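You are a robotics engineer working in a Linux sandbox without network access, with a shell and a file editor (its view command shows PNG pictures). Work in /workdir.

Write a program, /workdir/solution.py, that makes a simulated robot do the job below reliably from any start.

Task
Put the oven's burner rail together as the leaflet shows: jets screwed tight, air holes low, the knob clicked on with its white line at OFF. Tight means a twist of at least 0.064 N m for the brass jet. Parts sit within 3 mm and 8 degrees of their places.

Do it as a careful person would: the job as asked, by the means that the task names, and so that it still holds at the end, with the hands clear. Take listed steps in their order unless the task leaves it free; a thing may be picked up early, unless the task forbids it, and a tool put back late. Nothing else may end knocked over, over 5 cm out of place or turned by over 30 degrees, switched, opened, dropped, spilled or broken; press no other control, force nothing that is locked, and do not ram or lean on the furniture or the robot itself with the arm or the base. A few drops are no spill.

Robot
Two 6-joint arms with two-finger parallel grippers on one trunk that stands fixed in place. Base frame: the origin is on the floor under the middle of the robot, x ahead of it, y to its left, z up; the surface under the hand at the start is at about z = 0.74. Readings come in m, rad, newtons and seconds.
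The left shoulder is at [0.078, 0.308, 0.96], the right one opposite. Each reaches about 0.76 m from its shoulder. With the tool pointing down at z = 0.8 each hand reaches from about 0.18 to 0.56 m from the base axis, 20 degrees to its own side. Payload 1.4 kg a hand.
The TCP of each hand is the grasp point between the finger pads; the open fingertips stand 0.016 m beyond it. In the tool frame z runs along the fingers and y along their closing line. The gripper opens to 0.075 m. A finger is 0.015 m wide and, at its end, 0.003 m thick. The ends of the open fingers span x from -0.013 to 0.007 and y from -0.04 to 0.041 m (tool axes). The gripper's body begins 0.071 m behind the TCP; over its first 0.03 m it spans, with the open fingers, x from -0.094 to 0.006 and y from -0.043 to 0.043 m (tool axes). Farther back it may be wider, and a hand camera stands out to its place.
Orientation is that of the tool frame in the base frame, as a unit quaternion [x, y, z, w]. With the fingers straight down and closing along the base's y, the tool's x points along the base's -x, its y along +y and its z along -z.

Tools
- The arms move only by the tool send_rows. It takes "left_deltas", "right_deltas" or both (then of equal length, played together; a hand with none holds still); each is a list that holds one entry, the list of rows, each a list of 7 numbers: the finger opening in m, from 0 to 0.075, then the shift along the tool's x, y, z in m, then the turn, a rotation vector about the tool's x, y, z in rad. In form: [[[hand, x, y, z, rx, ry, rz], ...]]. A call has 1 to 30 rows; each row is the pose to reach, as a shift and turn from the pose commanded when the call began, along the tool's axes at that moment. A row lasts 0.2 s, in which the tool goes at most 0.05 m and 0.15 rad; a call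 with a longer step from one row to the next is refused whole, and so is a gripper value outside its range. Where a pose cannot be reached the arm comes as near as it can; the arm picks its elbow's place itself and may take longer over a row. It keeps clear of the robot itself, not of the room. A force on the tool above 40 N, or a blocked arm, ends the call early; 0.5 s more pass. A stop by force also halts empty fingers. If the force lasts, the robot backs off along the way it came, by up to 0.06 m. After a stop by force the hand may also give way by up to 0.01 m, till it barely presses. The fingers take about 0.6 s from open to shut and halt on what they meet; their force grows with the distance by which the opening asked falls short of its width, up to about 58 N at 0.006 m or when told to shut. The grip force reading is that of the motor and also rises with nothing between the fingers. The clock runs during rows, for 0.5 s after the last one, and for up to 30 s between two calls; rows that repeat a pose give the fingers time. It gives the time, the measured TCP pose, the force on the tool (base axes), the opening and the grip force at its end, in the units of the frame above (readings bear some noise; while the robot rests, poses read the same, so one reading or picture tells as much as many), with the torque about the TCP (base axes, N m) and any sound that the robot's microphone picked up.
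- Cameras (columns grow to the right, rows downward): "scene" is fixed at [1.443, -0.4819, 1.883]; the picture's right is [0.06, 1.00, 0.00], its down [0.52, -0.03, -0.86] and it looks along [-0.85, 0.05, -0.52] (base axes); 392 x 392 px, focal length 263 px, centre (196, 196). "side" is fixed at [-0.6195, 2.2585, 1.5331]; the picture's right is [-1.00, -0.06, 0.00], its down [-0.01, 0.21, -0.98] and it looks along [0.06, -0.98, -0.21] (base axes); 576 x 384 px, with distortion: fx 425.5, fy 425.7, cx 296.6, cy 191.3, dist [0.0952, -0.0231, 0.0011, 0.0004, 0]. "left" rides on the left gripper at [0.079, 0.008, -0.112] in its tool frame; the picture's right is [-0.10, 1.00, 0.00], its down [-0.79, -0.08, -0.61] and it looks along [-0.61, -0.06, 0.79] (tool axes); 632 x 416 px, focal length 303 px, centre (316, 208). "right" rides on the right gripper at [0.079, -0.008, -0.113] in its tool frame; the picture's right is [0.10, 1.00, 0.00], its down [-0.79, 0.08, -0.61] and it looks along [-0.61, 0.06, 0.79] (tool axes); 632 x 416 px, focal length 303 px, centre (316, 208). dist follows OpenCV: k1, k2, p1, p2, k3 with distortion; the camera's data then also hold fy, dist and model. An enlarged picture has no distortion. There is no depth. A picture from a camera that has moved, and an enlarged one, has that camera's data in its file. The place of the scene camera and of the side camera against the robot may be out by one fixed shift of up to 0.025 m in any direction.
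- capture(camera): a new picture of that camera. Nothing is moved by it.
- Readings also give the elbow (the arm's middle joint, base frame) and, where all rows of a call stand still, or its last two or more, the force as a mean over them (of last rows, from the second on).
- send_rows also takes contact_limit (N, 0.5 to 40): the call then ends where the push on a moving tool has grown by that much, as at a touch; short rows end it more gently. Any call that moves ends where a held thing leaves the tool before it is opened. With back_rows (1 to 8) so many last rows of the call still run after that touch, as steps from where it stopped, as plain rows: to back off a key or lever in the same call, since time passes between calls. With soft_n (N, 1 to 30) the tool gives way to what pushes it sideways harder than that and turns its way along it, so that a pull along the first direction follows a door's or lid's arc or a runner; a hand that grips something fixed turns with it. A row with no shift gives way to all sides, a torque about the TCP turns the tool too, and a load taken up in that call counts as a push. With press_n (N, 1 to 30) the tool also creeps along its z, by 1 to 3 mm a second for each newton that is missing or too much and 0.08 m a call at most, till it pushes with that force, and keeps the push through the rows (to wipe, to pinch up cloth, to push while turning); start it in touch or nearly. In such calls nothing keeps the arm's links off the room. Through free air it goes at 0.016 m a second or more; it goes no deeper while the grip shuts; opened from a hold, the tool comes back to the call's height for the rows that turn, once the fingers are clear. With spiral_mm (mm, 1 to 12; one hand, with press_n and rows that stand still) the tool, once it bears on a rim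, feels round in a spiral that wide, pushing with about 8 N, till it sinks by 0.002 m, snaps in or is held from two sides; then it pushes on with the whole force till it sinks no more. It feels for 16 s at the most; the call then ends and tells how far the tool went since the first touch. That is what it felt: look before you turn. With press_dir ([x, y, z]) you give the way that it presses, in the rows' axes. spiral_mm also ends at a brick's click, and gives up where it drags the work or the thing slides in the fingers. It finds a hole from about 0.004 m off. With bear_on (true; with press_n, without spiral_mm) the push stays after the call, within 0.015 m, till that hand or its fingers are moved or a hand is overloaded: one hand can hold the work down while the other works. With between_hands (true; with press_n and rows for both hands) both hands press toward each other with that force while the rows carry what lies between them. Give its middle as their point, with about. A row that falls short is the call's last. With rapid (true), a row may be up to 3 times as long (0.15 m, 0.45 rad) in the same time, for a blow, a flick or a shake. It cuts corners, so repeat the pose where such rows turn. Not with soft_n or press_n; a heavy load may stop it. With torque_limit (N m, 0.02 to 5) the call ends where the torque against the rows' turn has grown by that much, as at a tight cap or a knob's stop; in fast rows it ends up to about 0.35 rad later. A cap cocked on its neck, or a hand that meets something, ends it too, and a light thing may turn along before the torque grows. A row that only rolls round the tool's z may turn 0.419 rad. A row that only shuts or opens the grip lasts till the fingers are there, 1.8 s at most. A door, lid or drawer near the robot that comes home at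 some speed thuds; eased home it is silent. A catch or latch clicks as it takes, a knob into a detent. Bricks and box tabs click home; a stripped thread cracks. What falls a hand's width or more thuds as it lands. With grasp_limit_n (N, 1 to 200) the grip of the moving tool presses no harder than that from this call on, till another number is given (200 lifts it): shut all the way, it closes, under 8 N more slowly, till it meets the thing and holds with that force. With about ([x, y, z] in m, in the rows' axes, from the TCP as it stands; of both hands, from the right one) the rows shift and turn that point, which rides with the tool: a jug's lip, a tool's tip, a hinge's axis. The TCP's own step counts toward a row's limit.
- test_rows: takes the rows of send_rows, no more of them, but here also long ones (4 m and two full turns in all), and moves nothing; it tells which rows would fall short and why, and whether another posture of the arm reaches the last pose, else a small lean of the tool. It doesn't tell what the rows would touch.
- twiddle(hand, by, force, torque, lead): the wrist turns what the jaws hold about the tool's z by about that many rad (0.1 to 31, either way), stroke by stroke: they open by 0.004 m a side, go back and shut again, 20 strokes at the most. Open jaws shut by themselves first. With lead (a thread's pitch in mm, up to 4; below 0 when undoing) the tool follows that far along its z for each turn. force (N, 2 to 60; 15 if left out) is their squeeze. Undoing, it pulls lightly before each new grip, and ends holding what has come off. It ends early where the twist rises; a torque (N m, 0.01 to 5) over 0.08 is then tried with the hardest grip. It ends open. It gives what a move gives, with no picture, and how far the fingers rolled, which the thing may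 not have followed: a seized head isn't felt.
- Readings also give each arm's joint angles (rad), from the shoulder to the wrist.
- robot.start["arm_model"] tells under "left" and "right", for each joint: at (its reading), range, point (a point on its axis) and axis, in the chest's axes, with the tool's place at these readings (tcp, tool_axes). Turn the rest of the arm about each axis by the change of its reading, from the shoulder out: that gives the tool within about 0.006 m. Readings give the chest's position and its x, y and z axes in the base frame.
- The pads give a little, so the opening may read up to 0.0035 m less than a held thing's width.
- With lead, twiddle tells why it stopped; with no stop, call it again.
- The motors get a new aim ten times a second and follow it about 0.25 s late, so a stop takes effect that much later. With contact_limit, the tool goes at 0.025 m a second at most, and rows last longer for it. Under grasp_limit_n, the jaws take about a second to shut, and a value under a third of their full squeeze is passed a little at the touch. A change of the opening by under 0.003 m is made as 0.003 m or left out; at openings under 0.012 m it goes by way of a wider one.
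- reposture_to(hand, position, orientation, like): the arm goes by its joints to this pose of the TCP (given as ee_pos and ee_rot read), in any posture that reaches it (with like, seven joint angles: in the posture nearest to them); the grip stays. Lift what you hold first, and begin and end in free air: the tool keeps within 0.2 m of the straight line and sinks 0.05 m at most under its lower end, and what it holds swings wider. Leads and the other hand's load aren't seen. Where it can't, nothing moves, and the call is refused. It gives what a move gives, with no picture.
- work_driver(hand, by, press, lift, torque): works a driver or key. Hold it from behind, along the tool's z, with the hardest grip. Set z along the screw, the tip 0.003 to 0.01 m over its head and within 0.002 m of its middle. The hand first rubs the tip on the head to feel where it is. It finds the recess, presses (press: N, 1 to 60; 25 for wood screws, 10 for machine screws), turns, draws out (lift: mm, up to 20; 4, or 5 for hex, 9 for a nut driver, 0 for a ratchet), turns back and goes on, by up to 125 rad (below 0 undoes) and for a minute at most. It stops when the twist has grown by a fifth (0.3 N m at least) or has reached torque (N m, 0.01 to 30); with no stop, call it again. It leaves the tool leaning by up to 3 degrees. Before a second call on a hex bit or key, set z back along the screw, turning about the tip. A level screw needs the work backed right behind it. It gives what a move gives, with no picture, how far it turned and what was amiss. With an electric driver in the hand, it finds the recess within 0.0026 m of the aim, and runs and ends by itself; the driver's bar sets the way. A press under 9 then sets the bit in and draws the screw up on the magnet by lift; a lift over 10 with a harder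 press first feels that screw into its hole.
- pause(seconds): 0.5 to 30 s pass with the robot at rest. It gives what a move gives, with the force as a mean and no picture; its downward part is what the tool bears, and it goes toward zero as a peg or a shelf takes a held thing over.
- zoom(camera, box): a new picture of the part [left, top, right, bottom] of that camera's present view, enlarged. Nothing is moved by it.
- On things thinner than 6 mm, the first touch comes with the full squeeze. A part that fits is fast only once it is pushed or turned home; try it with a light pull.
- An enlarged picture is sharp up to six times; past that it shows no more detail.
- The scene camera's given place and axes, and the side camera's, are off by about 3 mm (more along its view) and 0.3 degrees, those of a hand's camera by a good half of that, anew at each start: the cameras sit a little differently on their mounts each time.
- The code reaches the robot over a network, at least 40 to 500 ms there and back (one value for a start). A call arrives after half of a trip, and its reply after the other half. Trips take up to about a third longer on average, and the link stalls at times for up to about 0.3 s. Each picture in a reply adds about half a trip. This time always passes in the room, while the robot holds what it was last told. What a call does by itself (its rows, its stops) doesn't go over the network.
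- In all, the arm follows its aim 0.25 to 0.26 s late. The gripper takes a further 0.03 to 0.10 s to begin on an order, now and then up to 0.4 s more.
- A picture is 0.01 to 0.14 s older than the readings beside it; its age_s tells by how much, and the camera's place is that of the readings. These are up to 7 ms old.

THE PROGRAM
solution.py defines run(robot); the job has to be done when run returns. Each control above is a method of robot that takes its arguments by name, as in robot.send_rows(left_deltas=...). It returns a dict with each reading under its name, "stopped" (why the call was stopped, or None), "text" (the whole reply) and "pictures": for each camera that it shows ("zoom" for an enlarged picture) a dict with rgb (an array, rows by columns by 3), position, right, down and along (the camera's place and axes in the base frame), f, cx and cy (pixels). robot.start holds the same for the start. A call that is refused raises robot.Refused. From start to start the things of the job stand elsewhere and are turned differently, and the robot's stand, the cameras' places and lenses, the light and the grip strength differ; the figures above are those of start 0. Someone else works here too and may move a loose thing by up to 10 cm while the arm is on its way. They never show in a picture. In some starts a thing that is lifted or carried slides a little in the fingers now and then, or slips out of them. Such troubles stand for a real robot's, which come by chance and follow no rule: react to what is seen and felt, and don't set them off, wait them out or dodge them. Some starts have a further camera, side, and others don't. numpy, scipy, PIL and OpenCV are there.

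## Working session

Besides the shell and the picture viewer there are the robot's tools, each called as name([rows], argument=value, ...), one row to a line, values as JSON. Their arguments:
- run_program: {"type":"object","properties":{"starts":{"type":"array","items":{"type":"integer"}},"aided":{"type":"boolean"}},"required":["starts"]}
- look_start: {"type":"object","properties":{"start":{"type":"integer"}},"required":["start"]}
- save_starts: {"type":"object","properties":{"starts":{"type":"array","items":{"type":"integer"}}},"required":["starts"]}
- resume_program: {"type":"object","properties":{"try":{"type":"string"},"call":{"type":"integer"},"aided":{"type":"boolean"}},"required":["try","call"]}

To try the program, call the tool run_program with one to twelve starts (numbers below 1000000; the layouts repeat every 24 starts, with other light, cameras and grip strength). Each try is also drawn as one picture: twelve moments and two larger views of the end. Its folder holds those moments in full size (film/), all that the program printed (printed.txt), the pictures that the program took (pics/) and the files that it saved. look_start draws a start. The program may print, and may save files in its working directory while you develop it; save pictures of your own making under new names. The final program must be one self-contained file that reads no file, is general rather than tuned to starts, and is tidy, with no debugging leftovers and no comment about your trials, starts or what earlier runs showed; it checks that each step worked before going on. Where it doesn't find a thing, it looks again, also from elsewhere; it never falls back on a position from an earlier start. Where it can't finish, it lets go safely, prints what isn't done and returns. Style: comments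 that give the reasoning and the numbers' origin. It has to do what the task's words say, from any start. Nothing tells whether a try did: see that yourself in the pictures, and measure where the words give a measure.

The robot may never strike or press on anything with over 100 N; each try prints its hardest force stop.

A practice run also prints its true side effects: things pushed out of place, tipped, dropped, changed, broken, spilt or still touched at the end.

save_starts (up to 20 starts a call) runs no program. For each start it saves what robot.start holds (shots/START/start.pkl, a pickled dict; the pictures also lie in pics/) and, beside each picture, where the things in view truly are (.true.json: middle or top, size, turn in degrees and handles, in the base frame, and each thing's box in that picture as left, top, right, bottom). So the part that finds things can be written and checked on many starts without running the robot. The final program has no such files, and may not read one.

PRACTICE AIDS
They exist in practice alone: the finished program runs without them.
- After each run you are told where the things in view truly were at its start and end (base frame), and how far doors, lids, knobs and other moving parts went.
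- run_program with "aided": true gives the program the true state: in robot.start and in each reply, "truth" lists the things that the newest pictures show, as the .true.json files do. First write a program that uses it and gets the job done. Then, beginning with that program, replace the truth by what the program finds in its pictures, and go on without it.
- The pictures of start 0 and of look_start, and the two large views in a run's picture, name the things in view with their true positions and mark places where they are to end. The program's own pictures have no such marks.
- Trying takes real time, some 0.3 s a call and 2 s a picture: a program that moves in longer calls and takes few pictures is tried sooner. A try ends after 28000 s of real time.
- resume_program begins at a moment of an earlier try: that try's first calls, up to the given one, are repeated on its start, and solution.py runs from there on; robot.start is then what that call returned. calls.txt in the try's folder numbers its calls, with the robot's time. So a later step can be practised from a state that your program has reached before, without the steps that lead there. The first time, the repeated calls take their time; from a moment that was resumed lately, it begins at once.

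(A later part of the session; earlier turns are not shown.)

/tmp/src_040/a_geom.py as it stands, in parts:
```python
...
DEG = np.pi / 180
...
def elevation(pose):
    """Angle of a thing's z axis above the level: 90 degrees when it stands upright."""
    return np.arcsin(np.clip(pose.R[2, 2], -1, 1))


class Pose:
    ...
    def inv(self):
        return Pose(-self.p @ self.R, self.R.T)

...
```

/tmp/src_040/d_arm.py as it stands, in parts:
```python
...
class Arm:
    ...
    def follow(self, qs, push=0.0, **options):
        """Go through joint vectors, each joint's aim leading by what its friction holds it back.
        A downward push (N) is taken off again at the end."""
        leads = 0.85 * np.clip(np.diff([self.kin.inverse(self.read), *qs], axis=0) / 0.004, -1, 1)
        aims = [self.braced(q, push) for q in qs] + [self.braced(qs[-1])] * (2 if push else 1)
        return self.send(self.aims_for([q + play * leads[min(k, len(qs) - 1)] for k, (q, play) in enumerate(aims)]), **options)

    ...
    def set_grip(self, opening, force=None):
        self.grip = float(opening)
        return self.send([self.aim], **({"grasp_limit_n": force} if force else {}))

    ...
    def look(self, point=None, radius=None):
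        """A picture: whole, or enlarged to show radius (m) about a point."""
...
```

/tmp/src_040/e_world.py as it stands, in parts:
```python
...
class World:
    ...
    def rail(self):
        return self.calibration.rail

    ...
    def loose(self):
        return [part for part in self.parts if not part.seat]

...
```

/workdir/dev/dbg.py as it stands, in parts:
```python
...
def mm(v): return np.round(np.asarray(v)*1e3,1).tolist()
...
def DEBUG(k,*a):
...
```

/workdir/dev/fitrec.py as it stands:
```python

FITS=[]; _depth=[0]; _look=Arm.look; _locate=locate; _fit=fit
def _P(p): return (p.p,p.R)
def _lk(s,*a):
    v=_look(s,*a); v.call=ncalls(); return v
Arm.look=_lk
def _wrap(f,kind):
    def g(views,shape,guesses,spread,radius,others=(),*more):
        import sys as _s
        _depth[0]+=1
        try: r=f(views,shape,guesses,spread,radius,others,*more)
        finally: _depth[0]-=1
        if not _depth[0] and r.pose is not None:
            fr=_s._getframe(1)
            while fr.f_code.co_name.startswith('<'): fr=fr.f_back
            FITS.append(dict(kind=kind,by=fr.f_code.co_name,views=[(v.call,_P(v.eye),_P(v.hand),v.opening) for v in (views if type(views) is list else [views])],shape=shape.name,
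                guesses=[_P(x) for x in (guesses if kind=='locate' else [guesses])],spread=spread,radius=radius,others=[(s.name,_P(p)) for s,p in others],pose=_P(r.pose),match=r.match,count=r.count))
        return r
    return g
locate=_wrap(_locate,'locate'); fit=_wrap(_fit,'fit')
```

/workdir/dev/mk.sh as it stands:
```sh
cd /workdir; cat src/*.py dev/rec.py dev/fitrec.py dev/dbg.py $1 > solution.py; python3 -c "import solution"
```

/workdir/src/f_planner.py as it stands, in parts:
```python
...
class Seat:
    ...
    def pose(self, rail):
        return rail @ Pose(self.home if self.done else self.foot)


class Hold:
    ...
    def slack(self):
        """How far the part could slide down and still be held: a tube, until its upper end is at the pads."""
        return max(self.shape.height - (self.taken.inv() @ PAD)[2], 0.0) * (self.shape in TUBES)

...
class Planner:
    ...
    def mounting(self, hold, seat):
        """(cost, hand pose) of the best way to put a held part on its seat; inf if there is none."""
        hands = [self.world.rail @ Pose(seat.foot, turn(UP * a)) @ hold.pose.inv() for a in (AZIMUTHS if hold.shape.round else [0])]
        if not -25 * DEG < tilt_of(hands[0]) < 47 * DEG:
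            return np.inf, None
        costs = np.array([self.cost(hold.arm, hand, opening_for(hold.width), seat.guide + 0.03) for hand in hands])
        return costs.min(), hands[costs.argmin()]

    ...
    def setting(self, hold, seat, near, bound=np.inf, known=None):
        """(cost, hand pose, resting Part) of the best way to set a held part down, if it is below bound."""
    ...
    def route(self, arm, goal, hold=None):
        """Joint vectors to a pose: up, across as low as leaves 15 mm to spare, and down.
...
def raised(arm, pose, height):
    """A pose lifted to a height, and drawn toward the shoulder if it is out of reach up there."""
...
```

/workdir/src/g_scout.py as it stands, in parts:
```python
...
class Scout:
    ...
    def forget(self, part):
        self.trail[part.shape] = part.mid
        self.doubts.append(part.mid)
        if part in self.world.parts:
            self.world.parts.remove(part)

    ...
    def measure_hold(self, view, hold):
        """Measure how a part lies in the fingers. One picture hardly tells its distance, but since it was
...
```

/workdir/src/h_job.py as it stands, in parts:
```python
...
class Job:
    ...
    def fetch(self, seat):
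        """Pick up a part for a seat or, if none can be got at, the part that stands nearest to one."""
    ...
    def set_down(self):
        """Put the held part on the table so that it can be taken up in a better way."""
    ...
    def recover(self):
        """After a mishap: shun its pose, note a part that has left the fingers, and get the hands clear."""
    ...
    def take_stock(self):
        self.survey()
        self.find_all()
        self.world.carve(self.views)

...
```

View /tmp/m1.png

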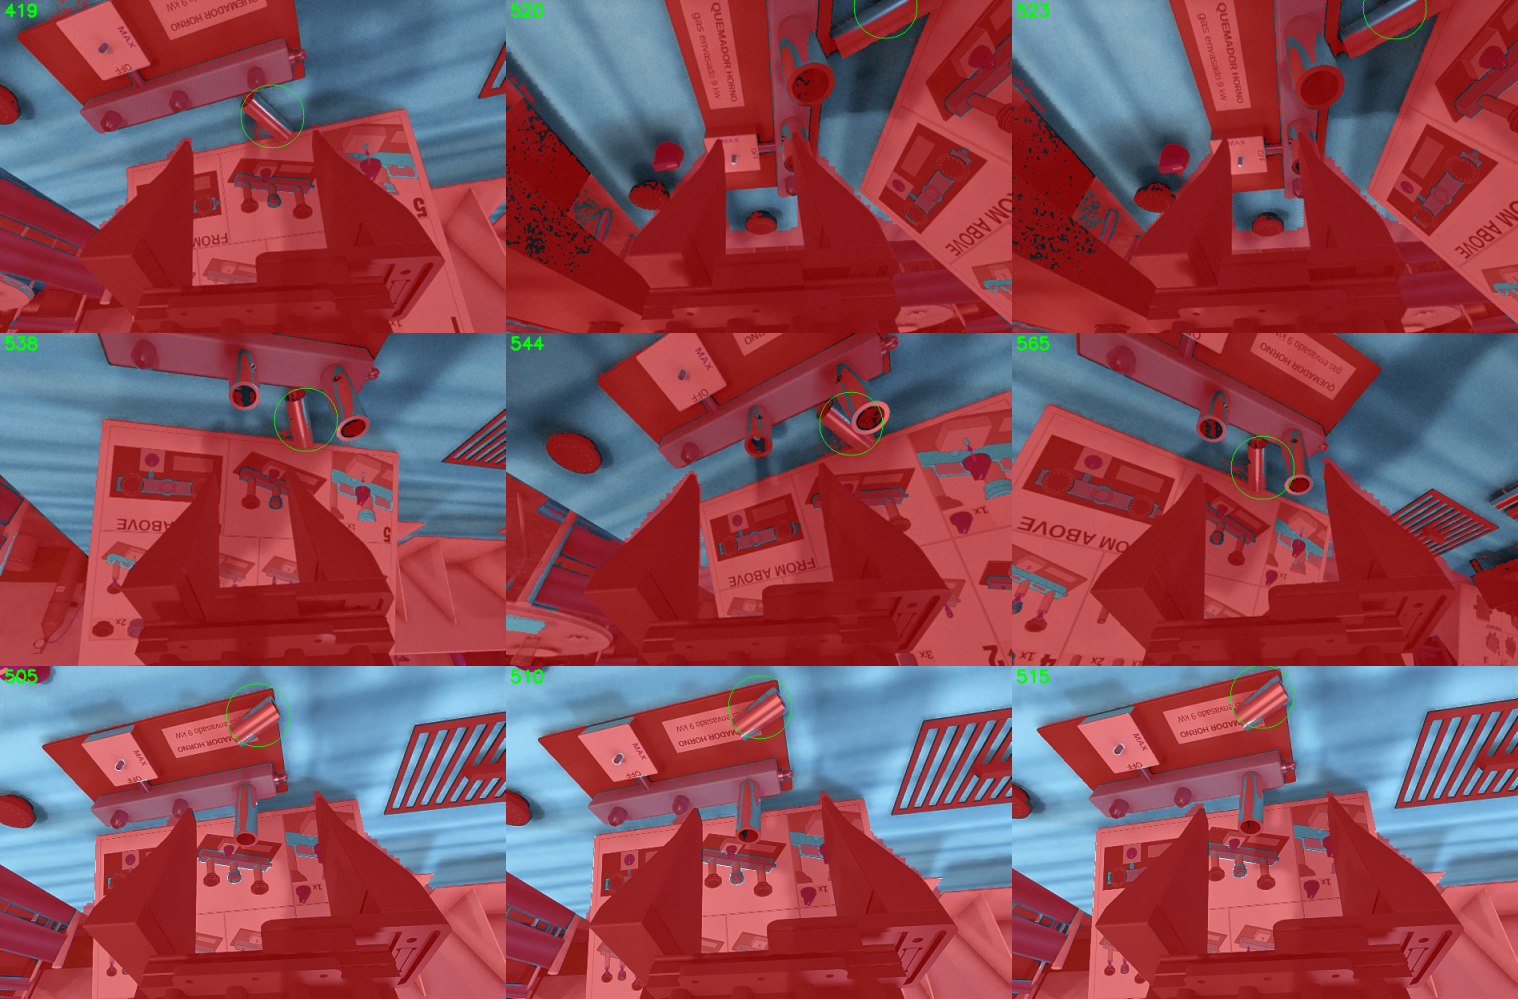

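```bash
cd /workdir; cat dev/dbg.py; cat dev/s.sh; cat > dev/x_drop3.py <<'EOF'

import types
def main(robot):
    job=Job(robot); job.take_stock(); W,P=job.world,job.planner
    rng=np.random.default_rng(int(robot.start['left_ee_pos'][0]*1e4))
    for seat in (job.seats[rng.choice([3,5])],job.seats[4],job.seats[rng.choice([0,1,2])]):
        for _ in range(6):
            if not job.hold:
                try: job.fetch(seat)
                except Mishap as m: DEBUG('mishap',m); job.recover()
        if not job.hold: DEBUG('FAILED0',seat.name); return
        hold=job.hold; arm=hold.arm
        for other in W.loose():
            if other.shape is seat.shape: other.seat=types.SimpleNamespace(pose=lambda rail,rel=W.rail.inv()@other.pose:rail@rel)
        cost,hand=P.mounting(hold,seat)
        if not np.isfinite(cost): hand=P.setting(hold,seat,arm.pose.p)[1]
        qs=P.route(arm,raised(arm,hand,hand.p[2]+seat.guide+0.025+hold.slack()),hold)
        arm.follow(qs[:1+int(rng.uniform(0,1)*len(qs))])
        hold.part.pose=arm.pose@hold.pose; arm.set_grip(0.06); job.scout.forget(hold.part); arm.load,job.hold=0.0,None
        DEBUG('DROPPED',seat.name,mm(hold.part.mid),'el%.0f'%(elevation(hold.part.pose)/DEG)); job.recover(); P.troubled.clear()
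        for n in range(16):
            try:
                if job.hold:
                    ok=np.isfinite(P.mounting(job.hold,seat)[0]) and job.hold.shape is seat.shape
                    if ok:
                        job.scout.measure_hold(job.hold.arm.look(job.hold.arm.pose@job.hold.pose@seat.shape.mid,0.05),job.hold); DEBUG('READY',seat.name,n)
                    job.set_down()
                    if ok: break
                else: job.fetch(seat)
            except Mishap as m:
                DEBUG('mishap',m); job.recover()
                if job.searches>=2: return
        else: DEBUG('FAILED',seat.name); return
EOF
rm -f replay.txt; sh dev/mk.sh dev/x_drop3.py; rm -rf /tmp/src_041; cp -r src /tmp/src_041; df -h /workdir | tail -1; du -sh runs
```

```text
import time as _time, traceback as _tb
class Halt(Exception): pass
def STOP(): raise Halt()
OUT=[]; _t0=_time.time()
def sn(shape): return ''.join(w[:2] for w in shape.name.split())
def mm(v): return np.round(np.asarray(v)*1e3,1).tolist()
def e6(e): return '%s %s'%(mm(e[:3]),np.round(np.degrees(e[3:]),1).tolist())
def hp(h): return '%s az%.0f t%.0f'%(mm(h.p),np.degrees(heading(-np.cross(h.R[:,1],-UP))),tilt_of(h)/DEG)
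def tru(shape,mid):
    T=[t for l in LOG[-3:] if l[2] for t in l[2].get('truth',[]) if t['name']==shape.name]
    if not T: return ''
    t=min(T,key=lambda t:np.linalg.norm(t['centre']-mid)); return 'true%s y%.0f t%.0f'%(mm(t['centre']),t['yaw'],t.get('tilt',-1))
def extra(r): return [l for l in r['text'].split('\n') if l and not l.startswith(('left_','right_','chest','time','stops so far')) and 'joints allow' not in l]
def DEBUG(k,*a):
    if k=='rail': s='%.2f n%d'%(a[0].match,a[0].count)
    elif k=='vote': s='%s %d'%(sn(a[0].shape),a[1])
    elif k in('check','identify'):
        m=a[1].pose@a[0].shape.mid; s='%s %.2f n%d %s el%.0f %s %s'%(sn(a[0].shape),a[1].match,a[1].count,mm(m),elevation(a[1].pose)/DEG,a[2:] or '',tru(a[0].shape,m))
    elif k=='hold': s='%.2f change %s at %s'%(a[2].match,e6(a[1].minus(a[0].pose)),mm(a[1].p))
    elif k=='base': s='%.2f %s'%(a[0].match,e6(a[0].pose.minus(a[1])))
    elif k=='plan': s='%s %s %s w%.0f'%(a[0].arm.side,sn(a[0].shape),hp(a[1]),a[0].width*1e3)
    elif k in('at','stroke0','stroke1'): s='%s F%s T%s op%.1f %s %s'%(e6(a[0].pose.minus(a[1])),a[0].force.tolist(),a[0].reply[a[0].side+'_torque'],a[0].opening*1e3,a[2:] or '',extra(a[0].reply) or '')
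    elif k=='settle':
        A=a[0]; J=A.kin.forward(a[2])[1]; g=-J[2]/STIFFNESS; e=A.kin.inverse(A.read)-a[2]+A.trim
        s='%s w%.2f op%.0f'%(mm(A.pose.p-a[1].p),A.load+g@e/(g@g),A.opening*1e3)
    elif k=='grip': s='%.1f %s'%(a[0].opening*1e3,a[0].reply[a[0].side+'_gripper_force'])
    elif k=='set': s='%s el%.0f'%(hp(a[0]),elevation(a[1].pose)/DEG)
    elif k=='seated': s='%s %s'%(a[0].name,mm(a[1]))
    elif k=='standing': s='%s %.2f %s %s'%(a[0].name,a[1].match,e6(a[1].pose.minus(a[2])),tru(a[0].shape,a[1].pose.p))
    elif k=='strokes': s='%s %s .. %s'%(a[0].side,hp(a[1][0]),hp(a[1][-1]))
    elif k=='errors': s=str(mm(a[0]))
    else: s=' '.join(map(str,a))
    t=next((l[2]['time'] for l in LOG[::-1] if l[2] and 'time' in l[2]),0)
    OUT.append('%d %.0fs %s %s'%(ncalls(),t,k,s.replace(', ',',')))
    if _stream: open('dbg.txt','a').write(OUT[-1]+'\n')
    if k=='mishap':
        DEBUG.n+=1
        if DEBUG.n>MAXMISHAPS: STOP()
DEBUG.n=0; MAXMISHAPS=30
_run=run
def run(robot):
    robot=Rec(robot)
    try: main(robot)
    except Halt: print('halt at',ncalls())
    except Exception: OUT.append(_tb.format_exc()); print('CRASH',_tb.format_exc()[-300:])
    finally:
        import resource; print('mem',resource.getrusage(resource.RUSAGE_SELF).ru_maxrss//1000,end=' '); dump(); _pk.dump(FITS,open('fits.pkl','wb')); open('dbg.txt','w').write('\n'.join(OUT)+'\n'); print('mishaps',DEBUG.n,'wall %.0f cpu %.0f'%(_time.time()-_t0,_time.process_time()))
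def main(robot): _run(robot)
class Live(BaseException): pass
def upto(robot):
    """replays the job as far as the log goes and hands it over"""
    job=Job(robot); real=robot._r
    class Trap:
        def __getattr__(s,n):
            def g(**kw): raise Live()
            return g
    robot._r=Trap()
    try: job.run()
    except Live: pass
    robot._r=real; OUT.clear(); return job
# overview: plans, mishaps, replans, sets
for r in "$@"; do echo "== $r"; grep -E ' (plan|mishap|replan|set|strokes|DROPPED|READY|FAILED) |Error|Traceback' /workdir/runs/$r/dbg.txt | awk '{n=$1; $1="";$2=""; if($0==l){c++}else{if(c)printf " x%d",c+1; printf "\n%s%s",n,substr($0,2,100); c=0}; l=$0} END{print ""}' | sed -e 's/\.[0-9]//g' -e 's/left/L/' -e 's/right/R/' | tail -${T:-40}; done
/dev/vda        252G   14G   68G  17% /
12G	runs
```

run_program(starts=[165,166,168,170,172,175,177,179], aided=true)

```text
start 165: the program ran to its end; ended at 636 s after 268 calls; force stops 0; side effects: none; picture: runs/041_start165/film.png
truly, at the start (base frame, m): burner rail middle [0.507, 0.074, 0.763], turned 95.0 degrees; long mixer tube middle [0.404, 0.341, 0.777], turned 128.0 degrees; large burner head middle [0.369, -0.081, 0.753], turned 116.0 degrees; short mixer tube middle [0.333, 0.341, 0.765], turned 87.0 degrees; small burner head middle [0.572, -0.146, 0.753], turned 61.0 degrees; long mixer tube middle [0.311, 0.29, 0.777], turned -19.0 degrees; large burner head middle [0.308, 0.062, 0.753], turned 140.0 degrees; brass jet middle [0.502, 0.256, 0.749], turned 92.0 degrees; brass jet middle [0.366, 0.159, 0.749], turned -154.0 degrees; brass jet middle [0.401, 0.081, 0.749], turned -39.0 degrees; gas knob middle [0.292, -0.023, 0.753], turned 47.0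 degrees; grill bar middle [0.365, 0.505, 0.75], turned -90.0 degrees; leaflet middle [0.71, 0.113, 0.873], turned -89.0 degrees; grill bar middle [0.365, 0.555, 0.75], turned -90.0 degrees; coal grate middle [0.561, 0.505, 0.751], turned -90.0 degrees
truly, at the end (base frame, m): burner rail middle [0.507, 0.074, 0.763], turned 95.0 degrees; long mixer tube middle [0.371, 0.002, 0.777], turned 87.0 degrees; large burner head middle [0.369, -0.081, 0.753], turned 116.0 degrees; short mixer tube middle [0.429, 0.284, 0.765], turned -143.0 degrees; small burner head middle [0.572, -0.146, 0.753], turned 61.0 degrees; long mixer tube middle [0.311, 0.29, 0.777], turned -19.0 degrees; large burner head middle [0.308, 0.062, 0.753], turned 140.0 degrees; brass jet middle [0.304, 0.185, 0.751], turned -18.0 degrees; brass jet middle [0.377, 0.136, 0.749], turned -64.0 degrees; brass jet middle [0.401, 0.081, 0.749], turned -39.0 degrees; gas knob middle [0.292, -0.023, 0.753], turned 47.0 degrees; grill bar middle [0.365, 0.505, 0.75], turned -90.0 degrees; grill bar middle [0.365, 0.555, 0.75], turned -90.0 degrees; leaflet middle [0.71, 0.113, 0.873], turned -89.0 degrees; coal grate middle [0.561, 0.505, 0.751], turned -90.0 degrees; grill bar middle [0.365, 0.605, 0.75], turned -90.0 degrees
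mem 398 mishaps 0 wall 801 cpu 136

start 166: the program ran to its end; ended at 995 s after 487 calls; force stops 0; side effects: none; picture: runs/041_start166/film.png
truly, at the start (base frame, m): burner rail middle [0.549, 0.167, 0.763], turned -87.0 degrees; long mixer tube middle [0.378, 0.473, 0.777], turned 163.0 degrees; large burner head middle [0.571, -0.085, 0.753], turned 50.0 degrees; short mixer tube middle [0.405, 0.338, 0.765], turned 57.0 degrees; small burner head middle [0.381, -0.138, 0.753], turned -119.0 degrees; long mixer tube middle [0.434, 0.22, 0.777], turned -95.0 degrees; large burner head middle [0.422, -0.021, 0.753], turned 158.0 degrees; brass jet middle [0.35, 0.136, 0.749], turned 169.0 degrees; brass jet middle [0.446, 0.162, 0.749], turned 20.0 degrees; brass jet middle [0.399, 0.176, 0.749], turned 100.0 degrees; gas knob middle [0.418, 0.077, 0.753], turned -172.0 degrees; grill bar middle [0.415, 0.555, 0.75], turned -90.0 degrees; grill bar middle [0.415, 0.605, 0.75], turned -90.0 degrees; grill bar middle [0.415, 0.655, 0.75], turned -90.0 degrees; grease cup middle [0.4, 0.75, 0.758], turned -90.0 degrees
truly, at the end (base frame, m): burner rail middle [0.549, 0.167, 0.763], turned -87.0 degrees; long mixer tube middle [0.371, 0.441, 0.777], turned 165.0 degrees; large burner head middle [0.571, -0.085, 0.753], turned 50.0 degrees; short mixer tube middle [0.625, 0.159, 0.759], turned 90.0 degrees; small burner head middle [0.381, -0.138, 0.753], turned -119.0 degrees; long mixer tube middle [0.434, 0.22, 0.777], turned -95.0 degrees; large burner head middle [0.422, -0.021, 0.753], turned 158.0 degrees; gas knob middle [0.418, 0.077, 0.753], turned -172.0 degrees; leaflet middle [0.743, 0.197, 0.873], turned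 -88.0 degrees; grill bar middle [0.415, 0.555, 0.75], turned -90.0 degrees; coal grate middle [0.611, 0.555, 0.751], turned -90.0 degrees; grill bar middle [0.415, 0.605, 0.75], turned -90.0 degrees; grill bar middle [0.415, 0.655, 0.75], turned -90.0 degrees
mem 421 mishaps 2 wall 1450 cpu 417

start 168: the program ran to its end; ended at 921 s after 450 calls; force stops 0; side effects: none; picture: runs/041_start168/film.png
truly, at the start (base frame, m): burner rail middle [0.495, 0.022, 0.763], turned -95.0 degrees; long mixer tube middle [0.425, 0.328, 0.777], turned -103.0 degrees; large burner head middle [0.506, -0.181, 0.753], turned -34.0 degrees; short mixer tube middle [0.314, 0.103, 0.765], turned 172.0 degrees; small burner head middle [0.32, -0.107, 0.753], turned -139.0 degrees; long mixer tube middle [0.334, 0.275, 0.777], turned 107.0 degrees; large burner head middle [0.424, -0.285, 0.753], turned 118.0 degrees; brass jet middle [0.387, 0.069, 0.749], turned -63.0 degrees; brass jet middle [0.334, 0.005, 0.749], turned 71.0 degrees; brass jet middle [0.369, 0.113, 0.749], turned 5.0 degrees; gas knob middle [0.25, 0.064, 0.753], turned -151.0 degrees; leaflet middle [0.704, 0.081, 0.873], turned -94.0 degrees; grill bar middle [0.365, 0.455, 0.75], turned -90.0 degrees
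truly, at the end (base frame, m): burner rail middle [0.495, 0.022, 0.763], turned -95.0 degrees; long mixer tube middle [0.461, 0.271, 0.753], turned 152.0 degrees; large burner head middle [0.506, -0.181, 0.753], turned -34.0 degrees; short mixer tube middle [0.314, 0.103, 0.765], turned 172.0 degrees; small burner head middle [0.32, -0.107, 0.753], turned -139.0 degrees; long mixer tube middle [0.334, 0.275, 0.777], turned 107.0 degrees; large burner head middle [0.424, -0.285, 0.753], turned 118.0 degrees; brass jet middle [0.334, 0.005, 0.749], turned 71.0 degrees; grill bar middle [0.365, 0.455, 0.75], turned -90.0 degrees; coal grate middle [0.561, 0.455, 0.751], turned -90.0 degrees; grill bar middle [0.365, 0.505, 0.75], turned -90.0 degrees; leaflet middle [0.705, 0.08, 0.873], turned -94.0 degrees; grill bar middle [0.365, 0.555, 0.75], turned -90.0 degrees; grease cup middle [0.35, 0.65, 0.758], turned -90.0 degrees
mem 425 mishaps 1 wall 1352 cpu 375

start 170: the program ran to its end; ended at 322 s after 171 calls; force stops 0; side effects: none; picture: runs/041_start170/film.png
truly, at the start (base frame, m): burner rail middle [0.517, 0.227, 0.763], turned 94.0 degrees; long mixer tube middle [0.299, 0.429, 0.777], turned 148.0 degrees; large burner head middle [0.29, 0.089, 0.753], turned 145.0 degrees; short mixer tube middle [0.28, 0.488, 0.765], turned 53.0 degrees; small burner head middle [0.482, 0.006, 0.753], turned 94.0 degrees; long mixer tube middle [0.396, 0.255, 0.777], turned -140.0 degrees; large burner head middle [0.358, -0.028, 0.753], turned -64.0 degrees; brass jet middle [0.357, 0.393, 0.749], turned 46.0 degrees; brass jet middle [0.292, 0.342, 0.749], turned -95.0 degrees; brass jet middle [0.291, 0.287, 0.749], turned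 46.0 degrees; gas knob middle [0.342, 0.173, 0.753], turned -155.0 degrees
truly, at the end (base frame, m): burner rail middle [0.517, 0.227, 0.763], turned 94.0 degrees; long mixer tube middle [0.299, 0.429, 0.777], turned 148.0 degrees; large burner head middle [0.29, 0.089, 0.753], turned 145.0 degrees; short mixer tube middle [0.431, 0.421, 0.765], turned -22.0 degrees; small burner head middle [0.482, 0.006, 0.753], turned 94.0 degrees; long mixer tube middle [0.371, 0.261, 0.777], turned -156.0 degrees; large burner head middle [0.358, -0.028, 0.753], turned -64.0 degrees; brass jet middle [0.339, 0.328, 0.749], turned -27.0 degrees; gas knob middle [0.342, 0.173, 0.753], turned -155.0 degrees; grill bar middle [0.365, 0.655, 0.75], turned -90.0 degrees; grill bar middle [0.365, 0.705, 0.75], turned -90.0 degrees; coal grate middle [0.561, 0.655, 0.751], turned -90.0 degrees; leaflet middle [0.709, 0.2, 0.873], turned -91.0 degrees; grill bar middle [0.365, 0.755, 0.75], turned -90.0 degrees
CRASH  ~~~~~~~~~^^^^^^^^^^^^^^^^^^^^^^^^^^^^^^^^^^^^^^^^^^^^^^^^^^^^^^^^^^^^^^^^^^^^^^^^^^^^^^^^^^^^^^^^^^^^^^^^^^^^^^^
  File "solution.py", line 823, in send
    raise Mishap(stop)
<run_path>.Mishap: stopped in row 11 (left hand): the held thing left the tool; the commanded pose is now the measured one

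mem 392 mishaps 0 wall 426 cpu 63

start 172: the program ran to its end; ended at 431 s after 208 calls; force stops 0; side effects: none; picture: runs/041_start172/film.png
truly, at the start (base frame, m): burner rail middle [0.553, 0.229, 0.763], turned -92.0 degrees; long mixer tube middle [0.4, 0.33, 0.777], turned -70.0 degrees; large burner head middle [0.46, -0.073, 0.753], turned -77.0 degrees; short mixer tube middle [0.458, 0.404, 0.765], turned -165.0 degrees; small burner head middle [0.361, 0.035, 0.753], turned 176.0 degrees; long mixer tube middle [0.383, 0.444, 0.777], turned -75.0 degrees; large burner head middle [0.596, 0.022, 0.753], turned 64.0 degrees; brass jet middle [0.444, 0.305, 0.749], turned -96.0 degrees; brass jet middle [0.36, 0.237, 0.749], turned -67.0 degrees; brass jet middle [0.453, 0.208, 0.749], turned 3.0 degrees; gas knob middle [0.374, 0.13, 0.753], turned -98.0 degrees; grill bar middle [0.415, 0.655, 0.75], turned -90.0 degrees; grill bar middle [0.415, 0.705, 0.75], turned -90.0 degrees; grill bar middle [0.415, 0.755, 0.75], turned -90.0 degrees
truly, at the end (base frame, m): burner rail middle [0.552, 0.229, 0.763], turned -92.0 degrees; long mixer tube middle [0.381, 0.363, 0.777], turned -59.0 degrees; large burner head middle [0.46, -0.073, 0.753], turned -77.0 degrees; short mixer tube middle [0.46, 0.426, 0.765], turned 137.0 degrees; small burner head middle [0.361, 0.035, 0.753], turned 176.0 degrees; long mixer tube middle [0.383, 0.444, 0.777], turned -75.0 degrees; large burner head middle [0.596, 0.022, 0.753], turned 64.0 degrees; brass jet middle [0.359, 0.304, 0.751], turned -128.0 degrees; brass jet middle [0.451, 0.211, 0.749], turned 93.0 degrees; gas knob middle [0.374, 0.13, 0.753], turned -98.0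 degrees; grill bar middle [0.415, 0.655, 0.75], turned -90.0 degrees; grill bar middle [0.415, 0.705, 0.75], turned -90.0 degrees; leaflet middle [0.77, 0.202, 0.873], turned -90.0 degrees; coal grate middle [0.611, 0.655, 0.751], turned -90.0 degrees
mem 412 mishaps 1 wall 552 cpu 78

start 175: the program ran to its end; ended at 590 s after 284 calls; force stops 0; side effects: none; picture: runs/041_start175/film.png
truly, at the start (base frame, m): burner rail middle [0.625, 0.267, 0.763], turned -91.0 degrees; long mixer tube middle [0.501, 0.278, 0.777], turned 152.0 degrees; large burner head middle [0.594, -0.018, 0.753], turned 87.0 degrees; short mixer tube middle [0.396, 0.47, 0.765], turned -46.0 degrees; small burner head middle [0.407, -0.011, 0.753], turned 119.0 degrees; long mixer tube middle [0.399, 0.24, 0.777], turned 11.0 degrees; large burner head middle [0.474, 0.097, 0.753], turned 18.0 degrees; brass jet middle [0.49, 0.497, 0.749], turned -119.0 degrees; brass jet middle [0.444, 0.401, 0.749], turned -122.0 degrees; brass jet middle [0.503, 0.18, 0.749], turned -59.0 degrees; gas knob middle [0.385, 0.099, 0.753], turned -92.0 degrees
truly, at the end (base frame, m): burner rail middle [0.625, 0.267, 0.763], turned -91.0 degrees; long mixer tube middle [0.479, 0.299, 0.777], turned 152.0 degrees; large burner head middle [0.594, -0.018, 0.753], turned 87.0 degrees; short mixer tube middle [0.38, 0.339, 0.765], turned -180.0 degrees; small burner head middle [0.407, -0.011, 0.753], turned 119.0 degrees; long mixer tube middle [0.399, 0.24, 0.777], turned 11.0 degrees; large burner head middle [0.474, 0.097, 0.753], turned 18.0 degrees; brass jet middle [0.49, 0.497, 0.749], turned -119.0 degrees; brass jet middle [0.417, 0.437, 0.751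], turned 105.0 degrees; gas knob middle [0.385, 0.099, 0.753], turned -92.0 degrees; grill bar middle [0.465, 0.655, 0.75], turned -90.0 degrees; grill bar middle [0.465, 0.705, 0.75], turned -90.0 degrees; grill bar middle [0.465, 0.755, 0.75], turned -90.0 degrees; coal grate middle [0.661, 0.655, 0.751], turned -90.0 degrees; grease cup middle [0.45, 0.85, 0.758], turned -90.0 degrees
mem 409 mishaps 1 wall 846 cpu 159

start 177: the program ran to its end; ended at 644 s after 290 calls; force stops 0; side effects: none; picture: runs/041_start177/film.png
truly, at the start (base frame, m): burner rail middle [0.465, 0.111, 0.763], turned -67.0 degrees; long mixer tube middle [0.424, 0.383, 0.777], turned -174.0 degrees; large burner head middle [0.296, -0.139, 0.753], turned 109.0 degrees; short mixer tube middle [0.318, 0.283, 0.765], turned 14.0 degrees; small burner head middle [0.34, -0.237, 0.753], turned 52.0 degrees; long mixer tube middle [0.543, 0.336, 0.777], turned -19.0 degrees; large burner head middle [0.433, -0.23, 0.753], turned -16.0 degrees; brass jet middle [0.297, 0.21, 0.749], turned 66.0 degrees; brass jet middle [0.297, -0.018, 0.749], turned -121.0 degrees; brass jet middle [0.314, 0.121, 0.749], turned 124.0 degrees; gas knob middle [0.367, -0.091, 0.753], turned 6.0 degrees; grill bar middle [0.365, 0.505, 0.75], turned -90.0 degrees; grill bar middle [0.365, 0.555, 0.75], turned -90.0 degrees; grill bar middle [0.365, 0.605, 0.75], turned -90.0 degrees; grease cup middle [0.35, 0.7, 0.758], turned -90.0 degrees; coal grate middle [0.561, 0.505, 0.751], turned -90.0 degrees
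truly, at the end (base frame, m): burner rail middle [0.465, 0.111, 0.763], turned -67.0 degrees; long mixer tube middle [0.411, 0.325, 0.777], turned -130.0 degrees; large burner head middle [0.296, -0.139, 0.753], turned 109.0 degrees; short mixer tube middle [0.451, 0.385, 0.765], turned -61.0 degrees; small burner head middle [0.34, -0.237, 0.753], turned 52.0 degrees; long mixer tube middle [0.543, 0.336, 0.777], turned -19.0 degrees; large burner head middle [0.433, -0.23, 0.753], turned -16.0 degrees; brass jet middle [0.35, 0.044, 0.751], turned 73.0 degrees; brass jet middle [0.297, -0.018, 0.749], turned -121.0 degrees; brass jet middle [0.314, 0.121, 0.749], turned 124.0 degrees; gas knob middle [0.367, -0.091, 0.753], turned 6.0 degrees; leaflet middle [0.717, -0.01, 0.873], turned -91.0 degrees
mem 408 mishaps 0 wall 902 cpu 162

start 179: the program ran to its end; ended at 516 s after 236 calls; force stops 0; side effects: none; picture: runs/041_start179/film.png
truly, at the start (base frame, m): burner rail middle [0.429, 0.154, 0.763], turned -88.0 degrees; long mixer tube middle [0.29, 0.354, 0.777], turned 4.0 degrees; large burner head middle [0.258, 0.023, 0.753], turned 173.0 degrees; short mixer tube middle [0.279, 0.194, 0.765], turned -139.0 degrees; small burner head middle [0.275, -0.088, 0.753], turned -24.0 degrees; long mixer tube middle [0.535, 0.191, 0.777], turned -39.0 degrees; large burner head middle [0.416, -0.074, 0.753], turned -104.0 degrees; brass jet middle [0.285, 0.301, 0.749], turned 137.0 degrees; brass jet middle [0.278, 0.146, 0.749], turned -69.0 degrees; gas knob middle [0.308, 0.094, 0.753], turned -80.0 degrees; leaflet middle [0.667, 0.202, 0.873], turned -90.0 degrees; grill bar middle [0.315, 0.605, 0.75], turned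 -90.0 degrees; coal grate middle [0.511, 0.605, 0.751], turned -90.0 degrees
truly, at the end (base frame, m): burner rail middle [0.429, 0.154, 0.763], turned -88.0 degrees; long mixer tube middle [0.29, 0.354, 0.777], turned 4.0 degrees; large burner head middle [0.258, 0.023, 0.753], turned 173.0 degrees; short mixer tube middle [0.32, 0.189, 0.765], turned 164.0 degrees; small burner head middle [0.275, -0.088, 0.753], turned -24.0 degrees; long mixer tube middle [0.378, 0.367, 0.777], turned -25.0 degrees; large burner head middle [0.416, -0.074, 0.753], turned -104.0 degrees; brass jet middle [0.419, 0.329, 0.751], turned -119.0 degrees; brass jet middle [0.285, 0.301, 0.749], turned 137.0 degrees; leaflet middle [0.667, 0.202, 0.873], turned -90.0 degrees; coal grate middle [0.511, 0.605, 0.751], turned -90.0 degrees; grill bar middle [0.315, 0.605, 0.75], turned -90.0 degrees; grill bar middle [0.315, 0.655, 0.75], turned -90.0 degrees; grill bar middle [0.315, 0.705, 0.75], turned -90.0 degrees
truly, parts that move: mailer tuck flap turns from 90 (shut) to 0 (open) degrees: -0 at the start, -0 to -0 on the way, -0 at the end
mem 405 mishaps 0 wall 633 cpu 86
```

```bash
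cd /workdir; T=60 sh dev/s.sh 041_start165 041_start166 041_start168 041_start172 041_start175 041_start177 041_start179 | cut -c1-110
```

```text
== 041_start165

45 plan L lomitu [400,342,806] az-0 t20 w25
55 plan L lomitu [397,338,806] az-0 t20 w25
67 DROPPED last mixer tube [464,148,884] el89
79 plan L lomitu [460,153,844] az-30 t20 w25
88 plan L lomitu [461,153,845] az-30 t20 w25
100 READY last mixer tube 2
100 set [360,0,807] az-45 t20 el90
109 plan L shmitu [332,338,789] az90 t20 w25
115 plan L shmitu [329,337,789] az45 t10 w25
127 DROPPED middle mixer tube [332,337,793] el89
145 plan L shmitu [402,337,761] az-41 t-32 w25
156 set [396,346,785] az-60 t52 el90
166 plan L shmitu [397,342,789] az-0 t20 w25
178 READY middle mixer tube 3
178 set [416,280,786] az-0 t20 el90
187 plan L brje [505,253,759] az-91 t45 w18
201 DROPPED middle jet [472,274,830] el5
207 plan L brje [475,272,760] az-74 t-10 w18
217 set [303,141,763] az-0 t-10 el0
226 plan L brje [309,140,760] az0 t-32 w18
238 set [284,127,761] az-120 t45 el90
247 plan L brje [281,124,763] az-105 t20 w18
259 READY middle jet 5
259 set [299,180,760] az-30 t10 el90
== 041_start166

41 plan L lomitu [438,222,791] az-15 t20 w25
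51 plan L lomitu [384,470,791] az30 t20 w25
54 plan L lomitu [384,471,792] az30 t20 w25
66 DROPPED first mixer tube [568,296,895] el89
72 plan L lomitu [580,331,763] az-89 t10 w25
84 plan L lomitu [583,335,764] az-89 t10 w25
97 set [454,442,770] az15 t20 el-0
107 plan L lomitu [450,441,763] az15 t45 w25
117 set [445,430,767] az-60 t-38 el90
127 plan L lomitu [440,434,809] az15 t20 w25
139 READY first mixer tube 6
139 set [379,439,807] az15 t20 el90
148 plan L shmitu [411,336,785] az-0 t28 w25
160 DROPPED middle mixer tube [585,161,867] el89
193 plan L shmitu [517,179,773] az3 t20 w25
226 plan L shmitu [499,138,791] az3 t45 w25
230 replan [0. 0. 0.] [0. 0. 0.]
245 plan L shmitu [530,129,787] az-87 t45 w25
262 plan L shmitu [502,110,792] az-86 t52 w25
269 plan R shmitu [628,-295,765] az27 t28 w25
307 plan L shmitu [507,263,767] az92 t-38 w25
322 plan L brje [450,153,760] az20 t20 w18
332 set [398,298,763] az30 t20 el0
341 mishap no hand can get at the short mixer tube
350 plan L shmitu [516,254,768] az92 t-0 w25
365 plan L shmitu [517,235,768] az-88 t-0 w25
427 mishap no hand can get at the short mixer tube
436 plan L shmitu [517,234,767] az-88 t-0 w25
452 plan L shmitu [517,235,768] az-88 t-0 w25
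466 plan L shmitu [518,236,768] az-87 t-0 w25
481 plan L shmitu [518,236,768] az-87 t-0 w25
487 FAILED middle mixer tube
== 041_start168

53 plan L lomitu [435,324,790] az-0 t35 w25
60 plan L lomitu [433,321,792] az-0 t35 w25
72 DROPPED last mixer tube [536,200,864] el89
96 plan R lomitu [463,77,813] az45 t28 w25
117 plan L lomitu [477,42,767] az-97 t-0 w25
137 plan L lomitu [480,86,769] az84 t-45 w25
157 plan L lomitu [480,86,768] az84 t-45 w25
178 plan L lomitu [480,86,768] az84 t-45 w25
198 plan L lomitu [480,86,768] az84 t-45 w25
219 plan L lomitu [480,86,768] az84 t-45 w25
242 plan L lomitu [480,86,768] az84 t-45 w25
261 plan L lomitu [480,86,768] az84 t-45 w25
283 plan L lomitu [481,86,768] az84 t-45 w25
314 plan R lomitu [444,-87,768] az-7 t40 w25
371 mishap no hand can get at the long mixer tube
411 plan L lomitu [591,145,761] az-1 t28 w25
423 set [485,270,769] az60 t35 el0
432 plan L lomitu [476,249,764] az60 t-32 w25
438 replan [0. 0. 0.] [0. 0. 0.]
444 plan L lomitu [475,247,762] az59 t-32 w25
450 replan [0. 0. 0.] [0. 0. 0.]
450 FAILED last mixer tube
== 041_start172

40 plan L lomitu [399,332,790] az-0 t20 w25
47 plan L lomitu [396,326,791] az-0 t20 w25
59 DROPPED first mixer tube [585,304,902] el90
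67 plan L lomitu [584,302,827] az-0 t20 w25
73 plan L lomitu [584,302,827] az-0 t20 w25
85 READY first mixer tube 2
85 set [377,360,791] az15 t20 el90
94 plan L shmitu [456,396,788] az15 t20 w25
106 DROPPED middle mixer tube [577,236,862] el89
115 plan L shmitu [570,292,799] az97 t-45 w25
134 READY middle mixer tube 1
134 set [454,414,785] az60 t45 el90
143 plan L brje [440,293,759] az-99 t-32 w18
157 DROPPED first jet [412,283,775] el66
162 plan L brje [409,281,760] az-0 t20 w18
167 replan [0. 0. 0.] [0. 0. 0.]
167 plan L brje [451,358,761] az-15 t20 w18
179 READY first jet 2
179 set [417,281,761] az0 t20 el90
181 mishap stopped in row 8 (L hand): the held thing left the tool; the commanded pose is now the me
187 plan L brje [424,301,760] az45 t20 w18
199 READY first jet 4
199 set [356,297,760] az60 t20 el90
== 041_start175

41 plan L lomitu [497,276,804] az-0 t40 w25
54 DROPPED first mixer tube [608,315,853] el89
60 plan L lomitu [600,314,815] az-0 t40 w25
72 READY first mixer tube 1
72 set [473,301,805] az0 t40 el90
81 plan L shmitu [390,465,788] az15 t35 w25
90 plan L shmitu [390,471,788] az30 t35 w25
102 DROPPED middle mixer tube [546,422,832] el89
114 mishap no hand can get at the short mixer tube
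130 plan L shmitu [606,431,762] az-30 t28 w25
136 replan [0. 0. 0.] [0. 0. 0.]
153 plan L shmitu [604,433,762] az-31 t40 w25
166 set [400,466,764] az90 t35 el-0
185 plan L shmitu [401,482,762] az90 t-32 w25
195 set [397,472,766] az75 t52 el90
205 plan L shmitu [396,475,787] az30 t35 w25
217 READY middle mixer tube 7
217 set [378,345,785] az-60 t35 el90
226 plan L brje [445,398,760] az56 t40 w18
238 DROPPED middle jet [456,405,819] el-1
243 plan L brje [455,399,760] az58 t35 w18
253 set [454,409,761] az120 t-38 el90
262 plan L brje [452,403,761] az15 t35 w18
275 READY middle jet 3
275 set [416,440,761] az15 t35 el90
== 041_start177

51 plan L lomitu [417,374,808] az15 t20 w25
64 DROPPED first mixer tube [434,354,818] el88
80 plan L lomitu [466,338,764] az-27 t28 w25
86 replan [0. 0. 0.] [0. 0. 0.]
95 plan L lomitu [410,224,772] az2 t28 w25
119 plan L lomitu [465,338,763] az-27 t45 w25
129 set [407,339,765] az60 t40 el-0
144 plan L lomitu [417,374,762] az59 t-32 w25
155 set [417,373,787] az75 t52 el90
165 plan L lomitu [418,375,808] az15 t20 w25
177 READY first mixer tube 7
177 set [398,319,805] az15 t20 el90
186 plan L shmitu [313,273,788] az90 t20 w25
189 plan L shmitu [309,274,790] az90 t20 w25
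201 DROPPED middle mixer tube [309,278,793] el89
210 plan L shmitu [309,275,790] az90 t20 w25
222 READY middle mixer tube 1
222 set [438,379,786] az15 t20 el90
231 plan L brje [293,208,760] az-115 t35 w18
244 DROPPED middle jet [266,241,791] el11
249 plan L brje [250,263,759] az-60 t-32 w18
259 set [337,268,763] az75 t40 el90
269 plan L brje [341,275,764] az-30 t10 w18
281 READY middle jet 3
281 set [338,42,760] az-45 t10 el90
== 041_start179

39 plan L lomitu [530,194,807] az-0 t20 w25
52 DROPPED last mixer tube [457,60,875] el90
62 plan L lomitu [455,59,845] az-30 t20 w25
76 READY last mixer tube 1
76 set [376,357,804] az15 t20 el90
85 plan L shmitu [281,191,788] az75 t20 w25
91 plan L shmitu [278,186,790] az-30 t-0 w25
103 DROPPED middle mixer tube [458,144,868] el90
109 plan L shmitu [456,143,826] az-15 t20 w25
115 plan L shmitu [455,143,827] az-15 t20 w25
127 READY middle mixer tube 2
127 set [318,182,786] az-90 t20 el90
136 plan L brje [300,416,759] az71 t-38 w18
149 DROPPED last jet [274,400,779] el8
154 plan L brje [299,434,760] az56 t-0 w18
164 set [299,421,759] az105 t-0 el0
173 plan L brje [303,417,760] az104 t20 w18
183 set [300,423,760] az-75 t20 el0
193 plan L brje [307,430,759] az104 t-38 w18
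206 set [295,427,764] az-60 t35 el90
215 plan L brje [299,423,762] az30 t-0 w18
227 READY last jet 7
227 set [419,318,761] az-60 t0 el90
```

```bash
cd /workdir; cat dev/v.sh; W=130 sh dev/v.sh 041_start168 72 160 'settle|rail'; echo; W=130 sh dev/v.sh 041_start168 411 450 'rail'
```

```text
# usage: v.sh run from to [exclude-regex]
awk -v a=$2 -v b=$3 '$1+0>=a && $1+0<=b || !($1 ~ /^[0-9]+$/)' /workdir/runs/$1/dbg.txt | grep -v -E " (${4:-rail|identify}) " | grep -v 'check.*False' | sed -e 's/\["[a-z]* joints allow[^"]*"\]*//' -e 's/the commanded pose is now the measured one//' | cut -c1-${W:-170}
72 120s DROPPED last mixer tube [536.0,200.4,864.4] el89
77 126s identify shmitu 0.29 n122 [587.8,408.1,767.5] el90  true[314.0,103.0,765.0] y172 t0
78 126s identify lomitu 0.46 n139 [580.1,155.0,748.5] el-2  true[565.0,166.0,752.0] y68 t90
79 126s identify lomitu 0.35 n71 [500.4,139.8,758.2] el-0  true[565.0,166.0,752.0] y68 t90
80 126s identify lomitu 0.27 n139 [471.9,12.7,779.3] el0  true[565.0,166.0,752.0] y68 t90
81 126s identify shmitu 0.32 n117 [482.2,132.7,765.5] el-1  true[314.0,103.0,765.0] y172 t0
82 126s identify shmitu 0.34 n107 [463.4,132.4,755.9] el-1  true[314.0,103.0,765.0] y172 t0
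86 141s identify shmitu 0.43 n93 [439.3,490.6,750.2] el-1  true[314.0,103.0,765.0] y172 t0
87 141s identify lomitu 0.46 n68 [452.4,532.9,750.9] el0  true[334.0,275.0,777.0] y107 t0
88 141s identify shmitu 0.39 n43 [607.1,346.8,749.5] el-0  true[314.0,103.0,765.0] y172 t0
92 153s identify lomitu 0.32 n91 [328.7,134.2,780.2] el90  true[334.0,275.0,777.0] y107 t0
93 153s identify lomitu 0.66 n61 [465.9,80.5,785.3] el90  true[565.0,166.0,752.0] y68 t90
94 153s identify shmitu 0.20 n124 [553.8,118.1,788.2] el0  true[314.0,103.0,765.0] y172 t0
95 153s identify lomitu 0.56 n74 [467.4,93.7,786.0] el90  true[565.0,166.0,752.0] y68 t90
96 153s identify shmitu 0.49 n99 [486.3,145.2,758.3] el0  true[314.0,103.0,765.0] y172 t0
96 153s vote lomitu 0
96 153s plan right lomitu [463.0,77.7,813.1] az45 t28 w25
99 168s check lomitu 0.21 n159 [462.3,63.9,788.3] el89 (True,) true[565.0,166.0,752.0] y68 t90
103 172s identify shmitu 0.28 n117 [490.7,85.9,775.7] el90  true[314.0,103.0,765.0] y172 t0
104 172s identify shmitu 0.31 n36 [334.9,1.0,752.9] el-0  true[314.0,103.0,765.0] y172 t0
105 172s identify shmitu 0.26 n98 [338.6,-116.7,750.8] el-0  true[314.0,103.0,765.0] y172 t0
106 172s identify shmitu 0.72 n94 [485.6,99.6,757.0] el-1  true[314.0,103.0,765.0] y172 t0
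107 172s identify lomitu 0.46 n98 [539.6,88.2,787.6] el-1  true[565.0,166.0,752.0] y68 t90
108 172s identify lomitu 0.46 n96 [510.0,106.0,765.9] el-0  true[565.0,166.0,752.0] y68 t90
109 172s identify shmitu 0.45 n84 [540.8,100.7,787.9] el-0  true[314.0,103.0,765.0] y172 t0
110 172s identify shmitu 0.23 n112 [530.6,39.6,791.7] el-0  true[314.0,103.0,765.0] y172 t0
114 189s identify lomitu 0.75 n114 [480.0,61.4,756.4] el-0  true[565.0,166.0,752.0] y68 t90
115 189s identify lomitu 0.42 n63 [459.2,-72.0,761.4] el0  true[565.0,166.0,752.0] y68 t90
116 189s identify shmitu 0.37 n83 [546.4,113.6,782.4] el-1  true[314.0,103.0,765.0] y172 t0
117 189s identify shmitu 0.25 n122 [497.7,-50.6,786.9] el0  true[314.0,103.0,765.0] y172 t0
117 189s vote lomitu 0
117 189s plan left lomitu [477.7,42.8,767.6] az-97 t-0 w25
120 216s check lomitu 0.28 n121 [482.8,67.7,754.6] el-1 (True,) true[565.0,166.0,752.0] y68 t90
124 221s identify lomitu 0.26 n87 [329.4,-126.5,751.5] el0  true[565.0,166.0,752.0] y68 t90
125 221s identify lomitu 0.30 n136 [479.2,111.0,785.8] el88  true[565.0,166.0,752.0] y68 t90
126 221s identify lomitu 0.32 n81 [487.5,135.1,760.5] el-1  true[565.0,166.0,752.0] y68 t90
127 221s identify lomitu 0.35 n93 [512.7,104.6,761.5] el0  true[565.0,166.0,752.0] y68 t90
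128 221s identify lomitu 0.32 n96 [534.9,87.7,793.2] el-0  true[565.0,166.0,752.0] y68 t90
132 235s identify lomitu 0.38 n67 [552.6,489.8,750.0] el-0  true[334.0,275.0,777.0] y107 t0
133 235s identify shmitu 0.26 n120 [566.6,485.2,753.8] el0  true[314.0,103.0,765.0] y172 t0
134 235s identify lomitu 0.67 n128 [477.8,60.8,761.7] el2  true[565.0,166.0,752.0] y68 t90
135 235s identify lomitu 0.53 n62 [460.5,-71.7,761.2] el0  true[565.0,166.0,752.0] y68 t90
136 235s identify shmitu 0.24 n98 [499.6,22.1,761.1] el-0  true[314.0,103.0,765.0] y172 t0
137 235s identify lomitu 0.26 n135 [485.8,93.8,769.0] el1  true[565.0,166.0,752.0] y68 t90
137 235s vote lomitu 0
137 235s plan left lomitu [480.7,86.8,769.1] az84 t-45 w25
140 251s check lomitu 0.29 n140 [481.7,69.5,757.0] el1 (True,) true[565.0,166.0,752.0] y68 t90
144 256s identify lomitu 0.22 n127 [477.7,69.4,784.6] el90  true[565.0,166.0,752.0] y68 t90
145 256s identify lomitu 0.26 n89 [329.8,-125.7,752.3] el0  true[565.0,166.0,752.0] y68 t90
146 256s identify shmitu 0.23 n107 [478.0,111.9,771.9] el90  true[314.0,103.0,765.0] y172 t0
147 256s identify lomitu 0.35 n94 [512.0,104.6,762.2] el0  true[565.0,166.0,752.0] y68 t90
148 256s identify shmitu 0.41 n65 [466.3,123.2,758.6] el0  true[314.0,103.0,765.0] y172 t0
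149 256s identify lomitu 0.33 n94 [535.8,87.5,791.9] el-1  true[565.0,166.0,752.0] y68 t90
153 271s identify shmitu 0.33 n100 [565.7,487.6,748.2] el-0  true[314.0,103.0,765.0] y172 t0
154 271s identify lomitu 0.68 n129 [477.6,60.8,761.2] el2  true[565.0,166.0,752.0] y68 t90
155 271s identify lomitu 0.42 n63 [459.6,-71.3,762.1] el0  true[565.0,166.0,752.0] y68 t90
156 271s identify lomitu 0.32 n129 [480.2,77.4,760.4] el-1  true[565.0,166.0,752.0] y68 t90
157 271s identify shmitu 0.34 n116 [484.1,110.8,760.9] el-0  true[314.0,103.0,765.0] y172 t0
157 271s vote lomitu 0
157 271s plan left lomitu [480.5,86.7,768.7] az84 t-45 w25
160 286s check lomitu 0.25 n124 [477.8,69.3,757.5] el1 (True,) true[565.0,166.0,752.0] y68 t90

411 740s identify lomitu 0.26 n75 [540.7,355.1,748.6] el-1  true[565.0,166.0,752.0] y68 t90
411 740s vote lomitu -1
411 740s plan left lomitu [591.6,145.6,761.9] az-1 t28 w25
418 778s settle [1.4,0.4,1.4] w-0.07 op43
419 778s check lomitu 0.55 n160 [580.8,149.7,753.5] el-1 (True,) true[565.0,166.0,752.0] y68 t90
419 778s vote lomitu 2
421 786s settle [0.1,0.3,1.7] w-0.09 op43
422 787s grip 23.8 38.2
423 789s set [485.6,270.4,769.4] az60 t35 el0
426 811s settle [-2.8,0.9,-2.2] w1.16 op24
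427 811s hold 0.51 change [0.1,1.2,-0.7] [0.5,0.4,0.8] at [50.1,0.9,-14.9]
428 816s at [1.0,-0.6,2.4] [-0.2,-0.8,-0.2] F[-3.6,1.1,-1.2] T[-0.03,-0.02,-0.02] op23.8  
432 820s check lomitu 0.57 n134 [481.4,259.1,755.5] el-0 (True,) true[461.0,271.0,753.0] y152 t90
432 820s vote lomitu 2
432 820s plan left lomitu [476.0,249.9,764.2] az60 t-32 w25
437 865s settle [1.9,1.4,0.7] w-0.04 op43
438 865s check lomitu 0.24 n110 [481.4,255.0,755.3] el-0 (True,) true[461.0,271.0,753.0] y152 t90
438 865s replan [0. 0. 0.] [0. 0. 0.]
442 872s identify lomitu 0.36 n61 [465.7,442.3,751.1] el-0  true[461.0,271.0,753.0] y152 t90
443 872s identify lomitu 0.51 n53 [470.3,477.6,747.8] el-1  true[461.0,271.0,753.0] y152 t90
444 872s identify lomitu 0.68 n132 [481.0,257.0,753.8] el0  true[461.0,271.0,753.0] y152 t90
444 872s vote lomitu 1
444 872s plan left lomitu [475.6,247.8,762.4] az59 t-32 w25
449 920s settle [-1.6,-0.1,-2.4] w0.26 op43
450 920s check lomitu 0.29 n107 [482.4,254.4,750.3] el0 (True,) true[461.0,271.0,753.0] y152 t90
450 920s replan [0. 0. 0.] [0. 0. 0.]
450 920s FAILED last mixer tube
```

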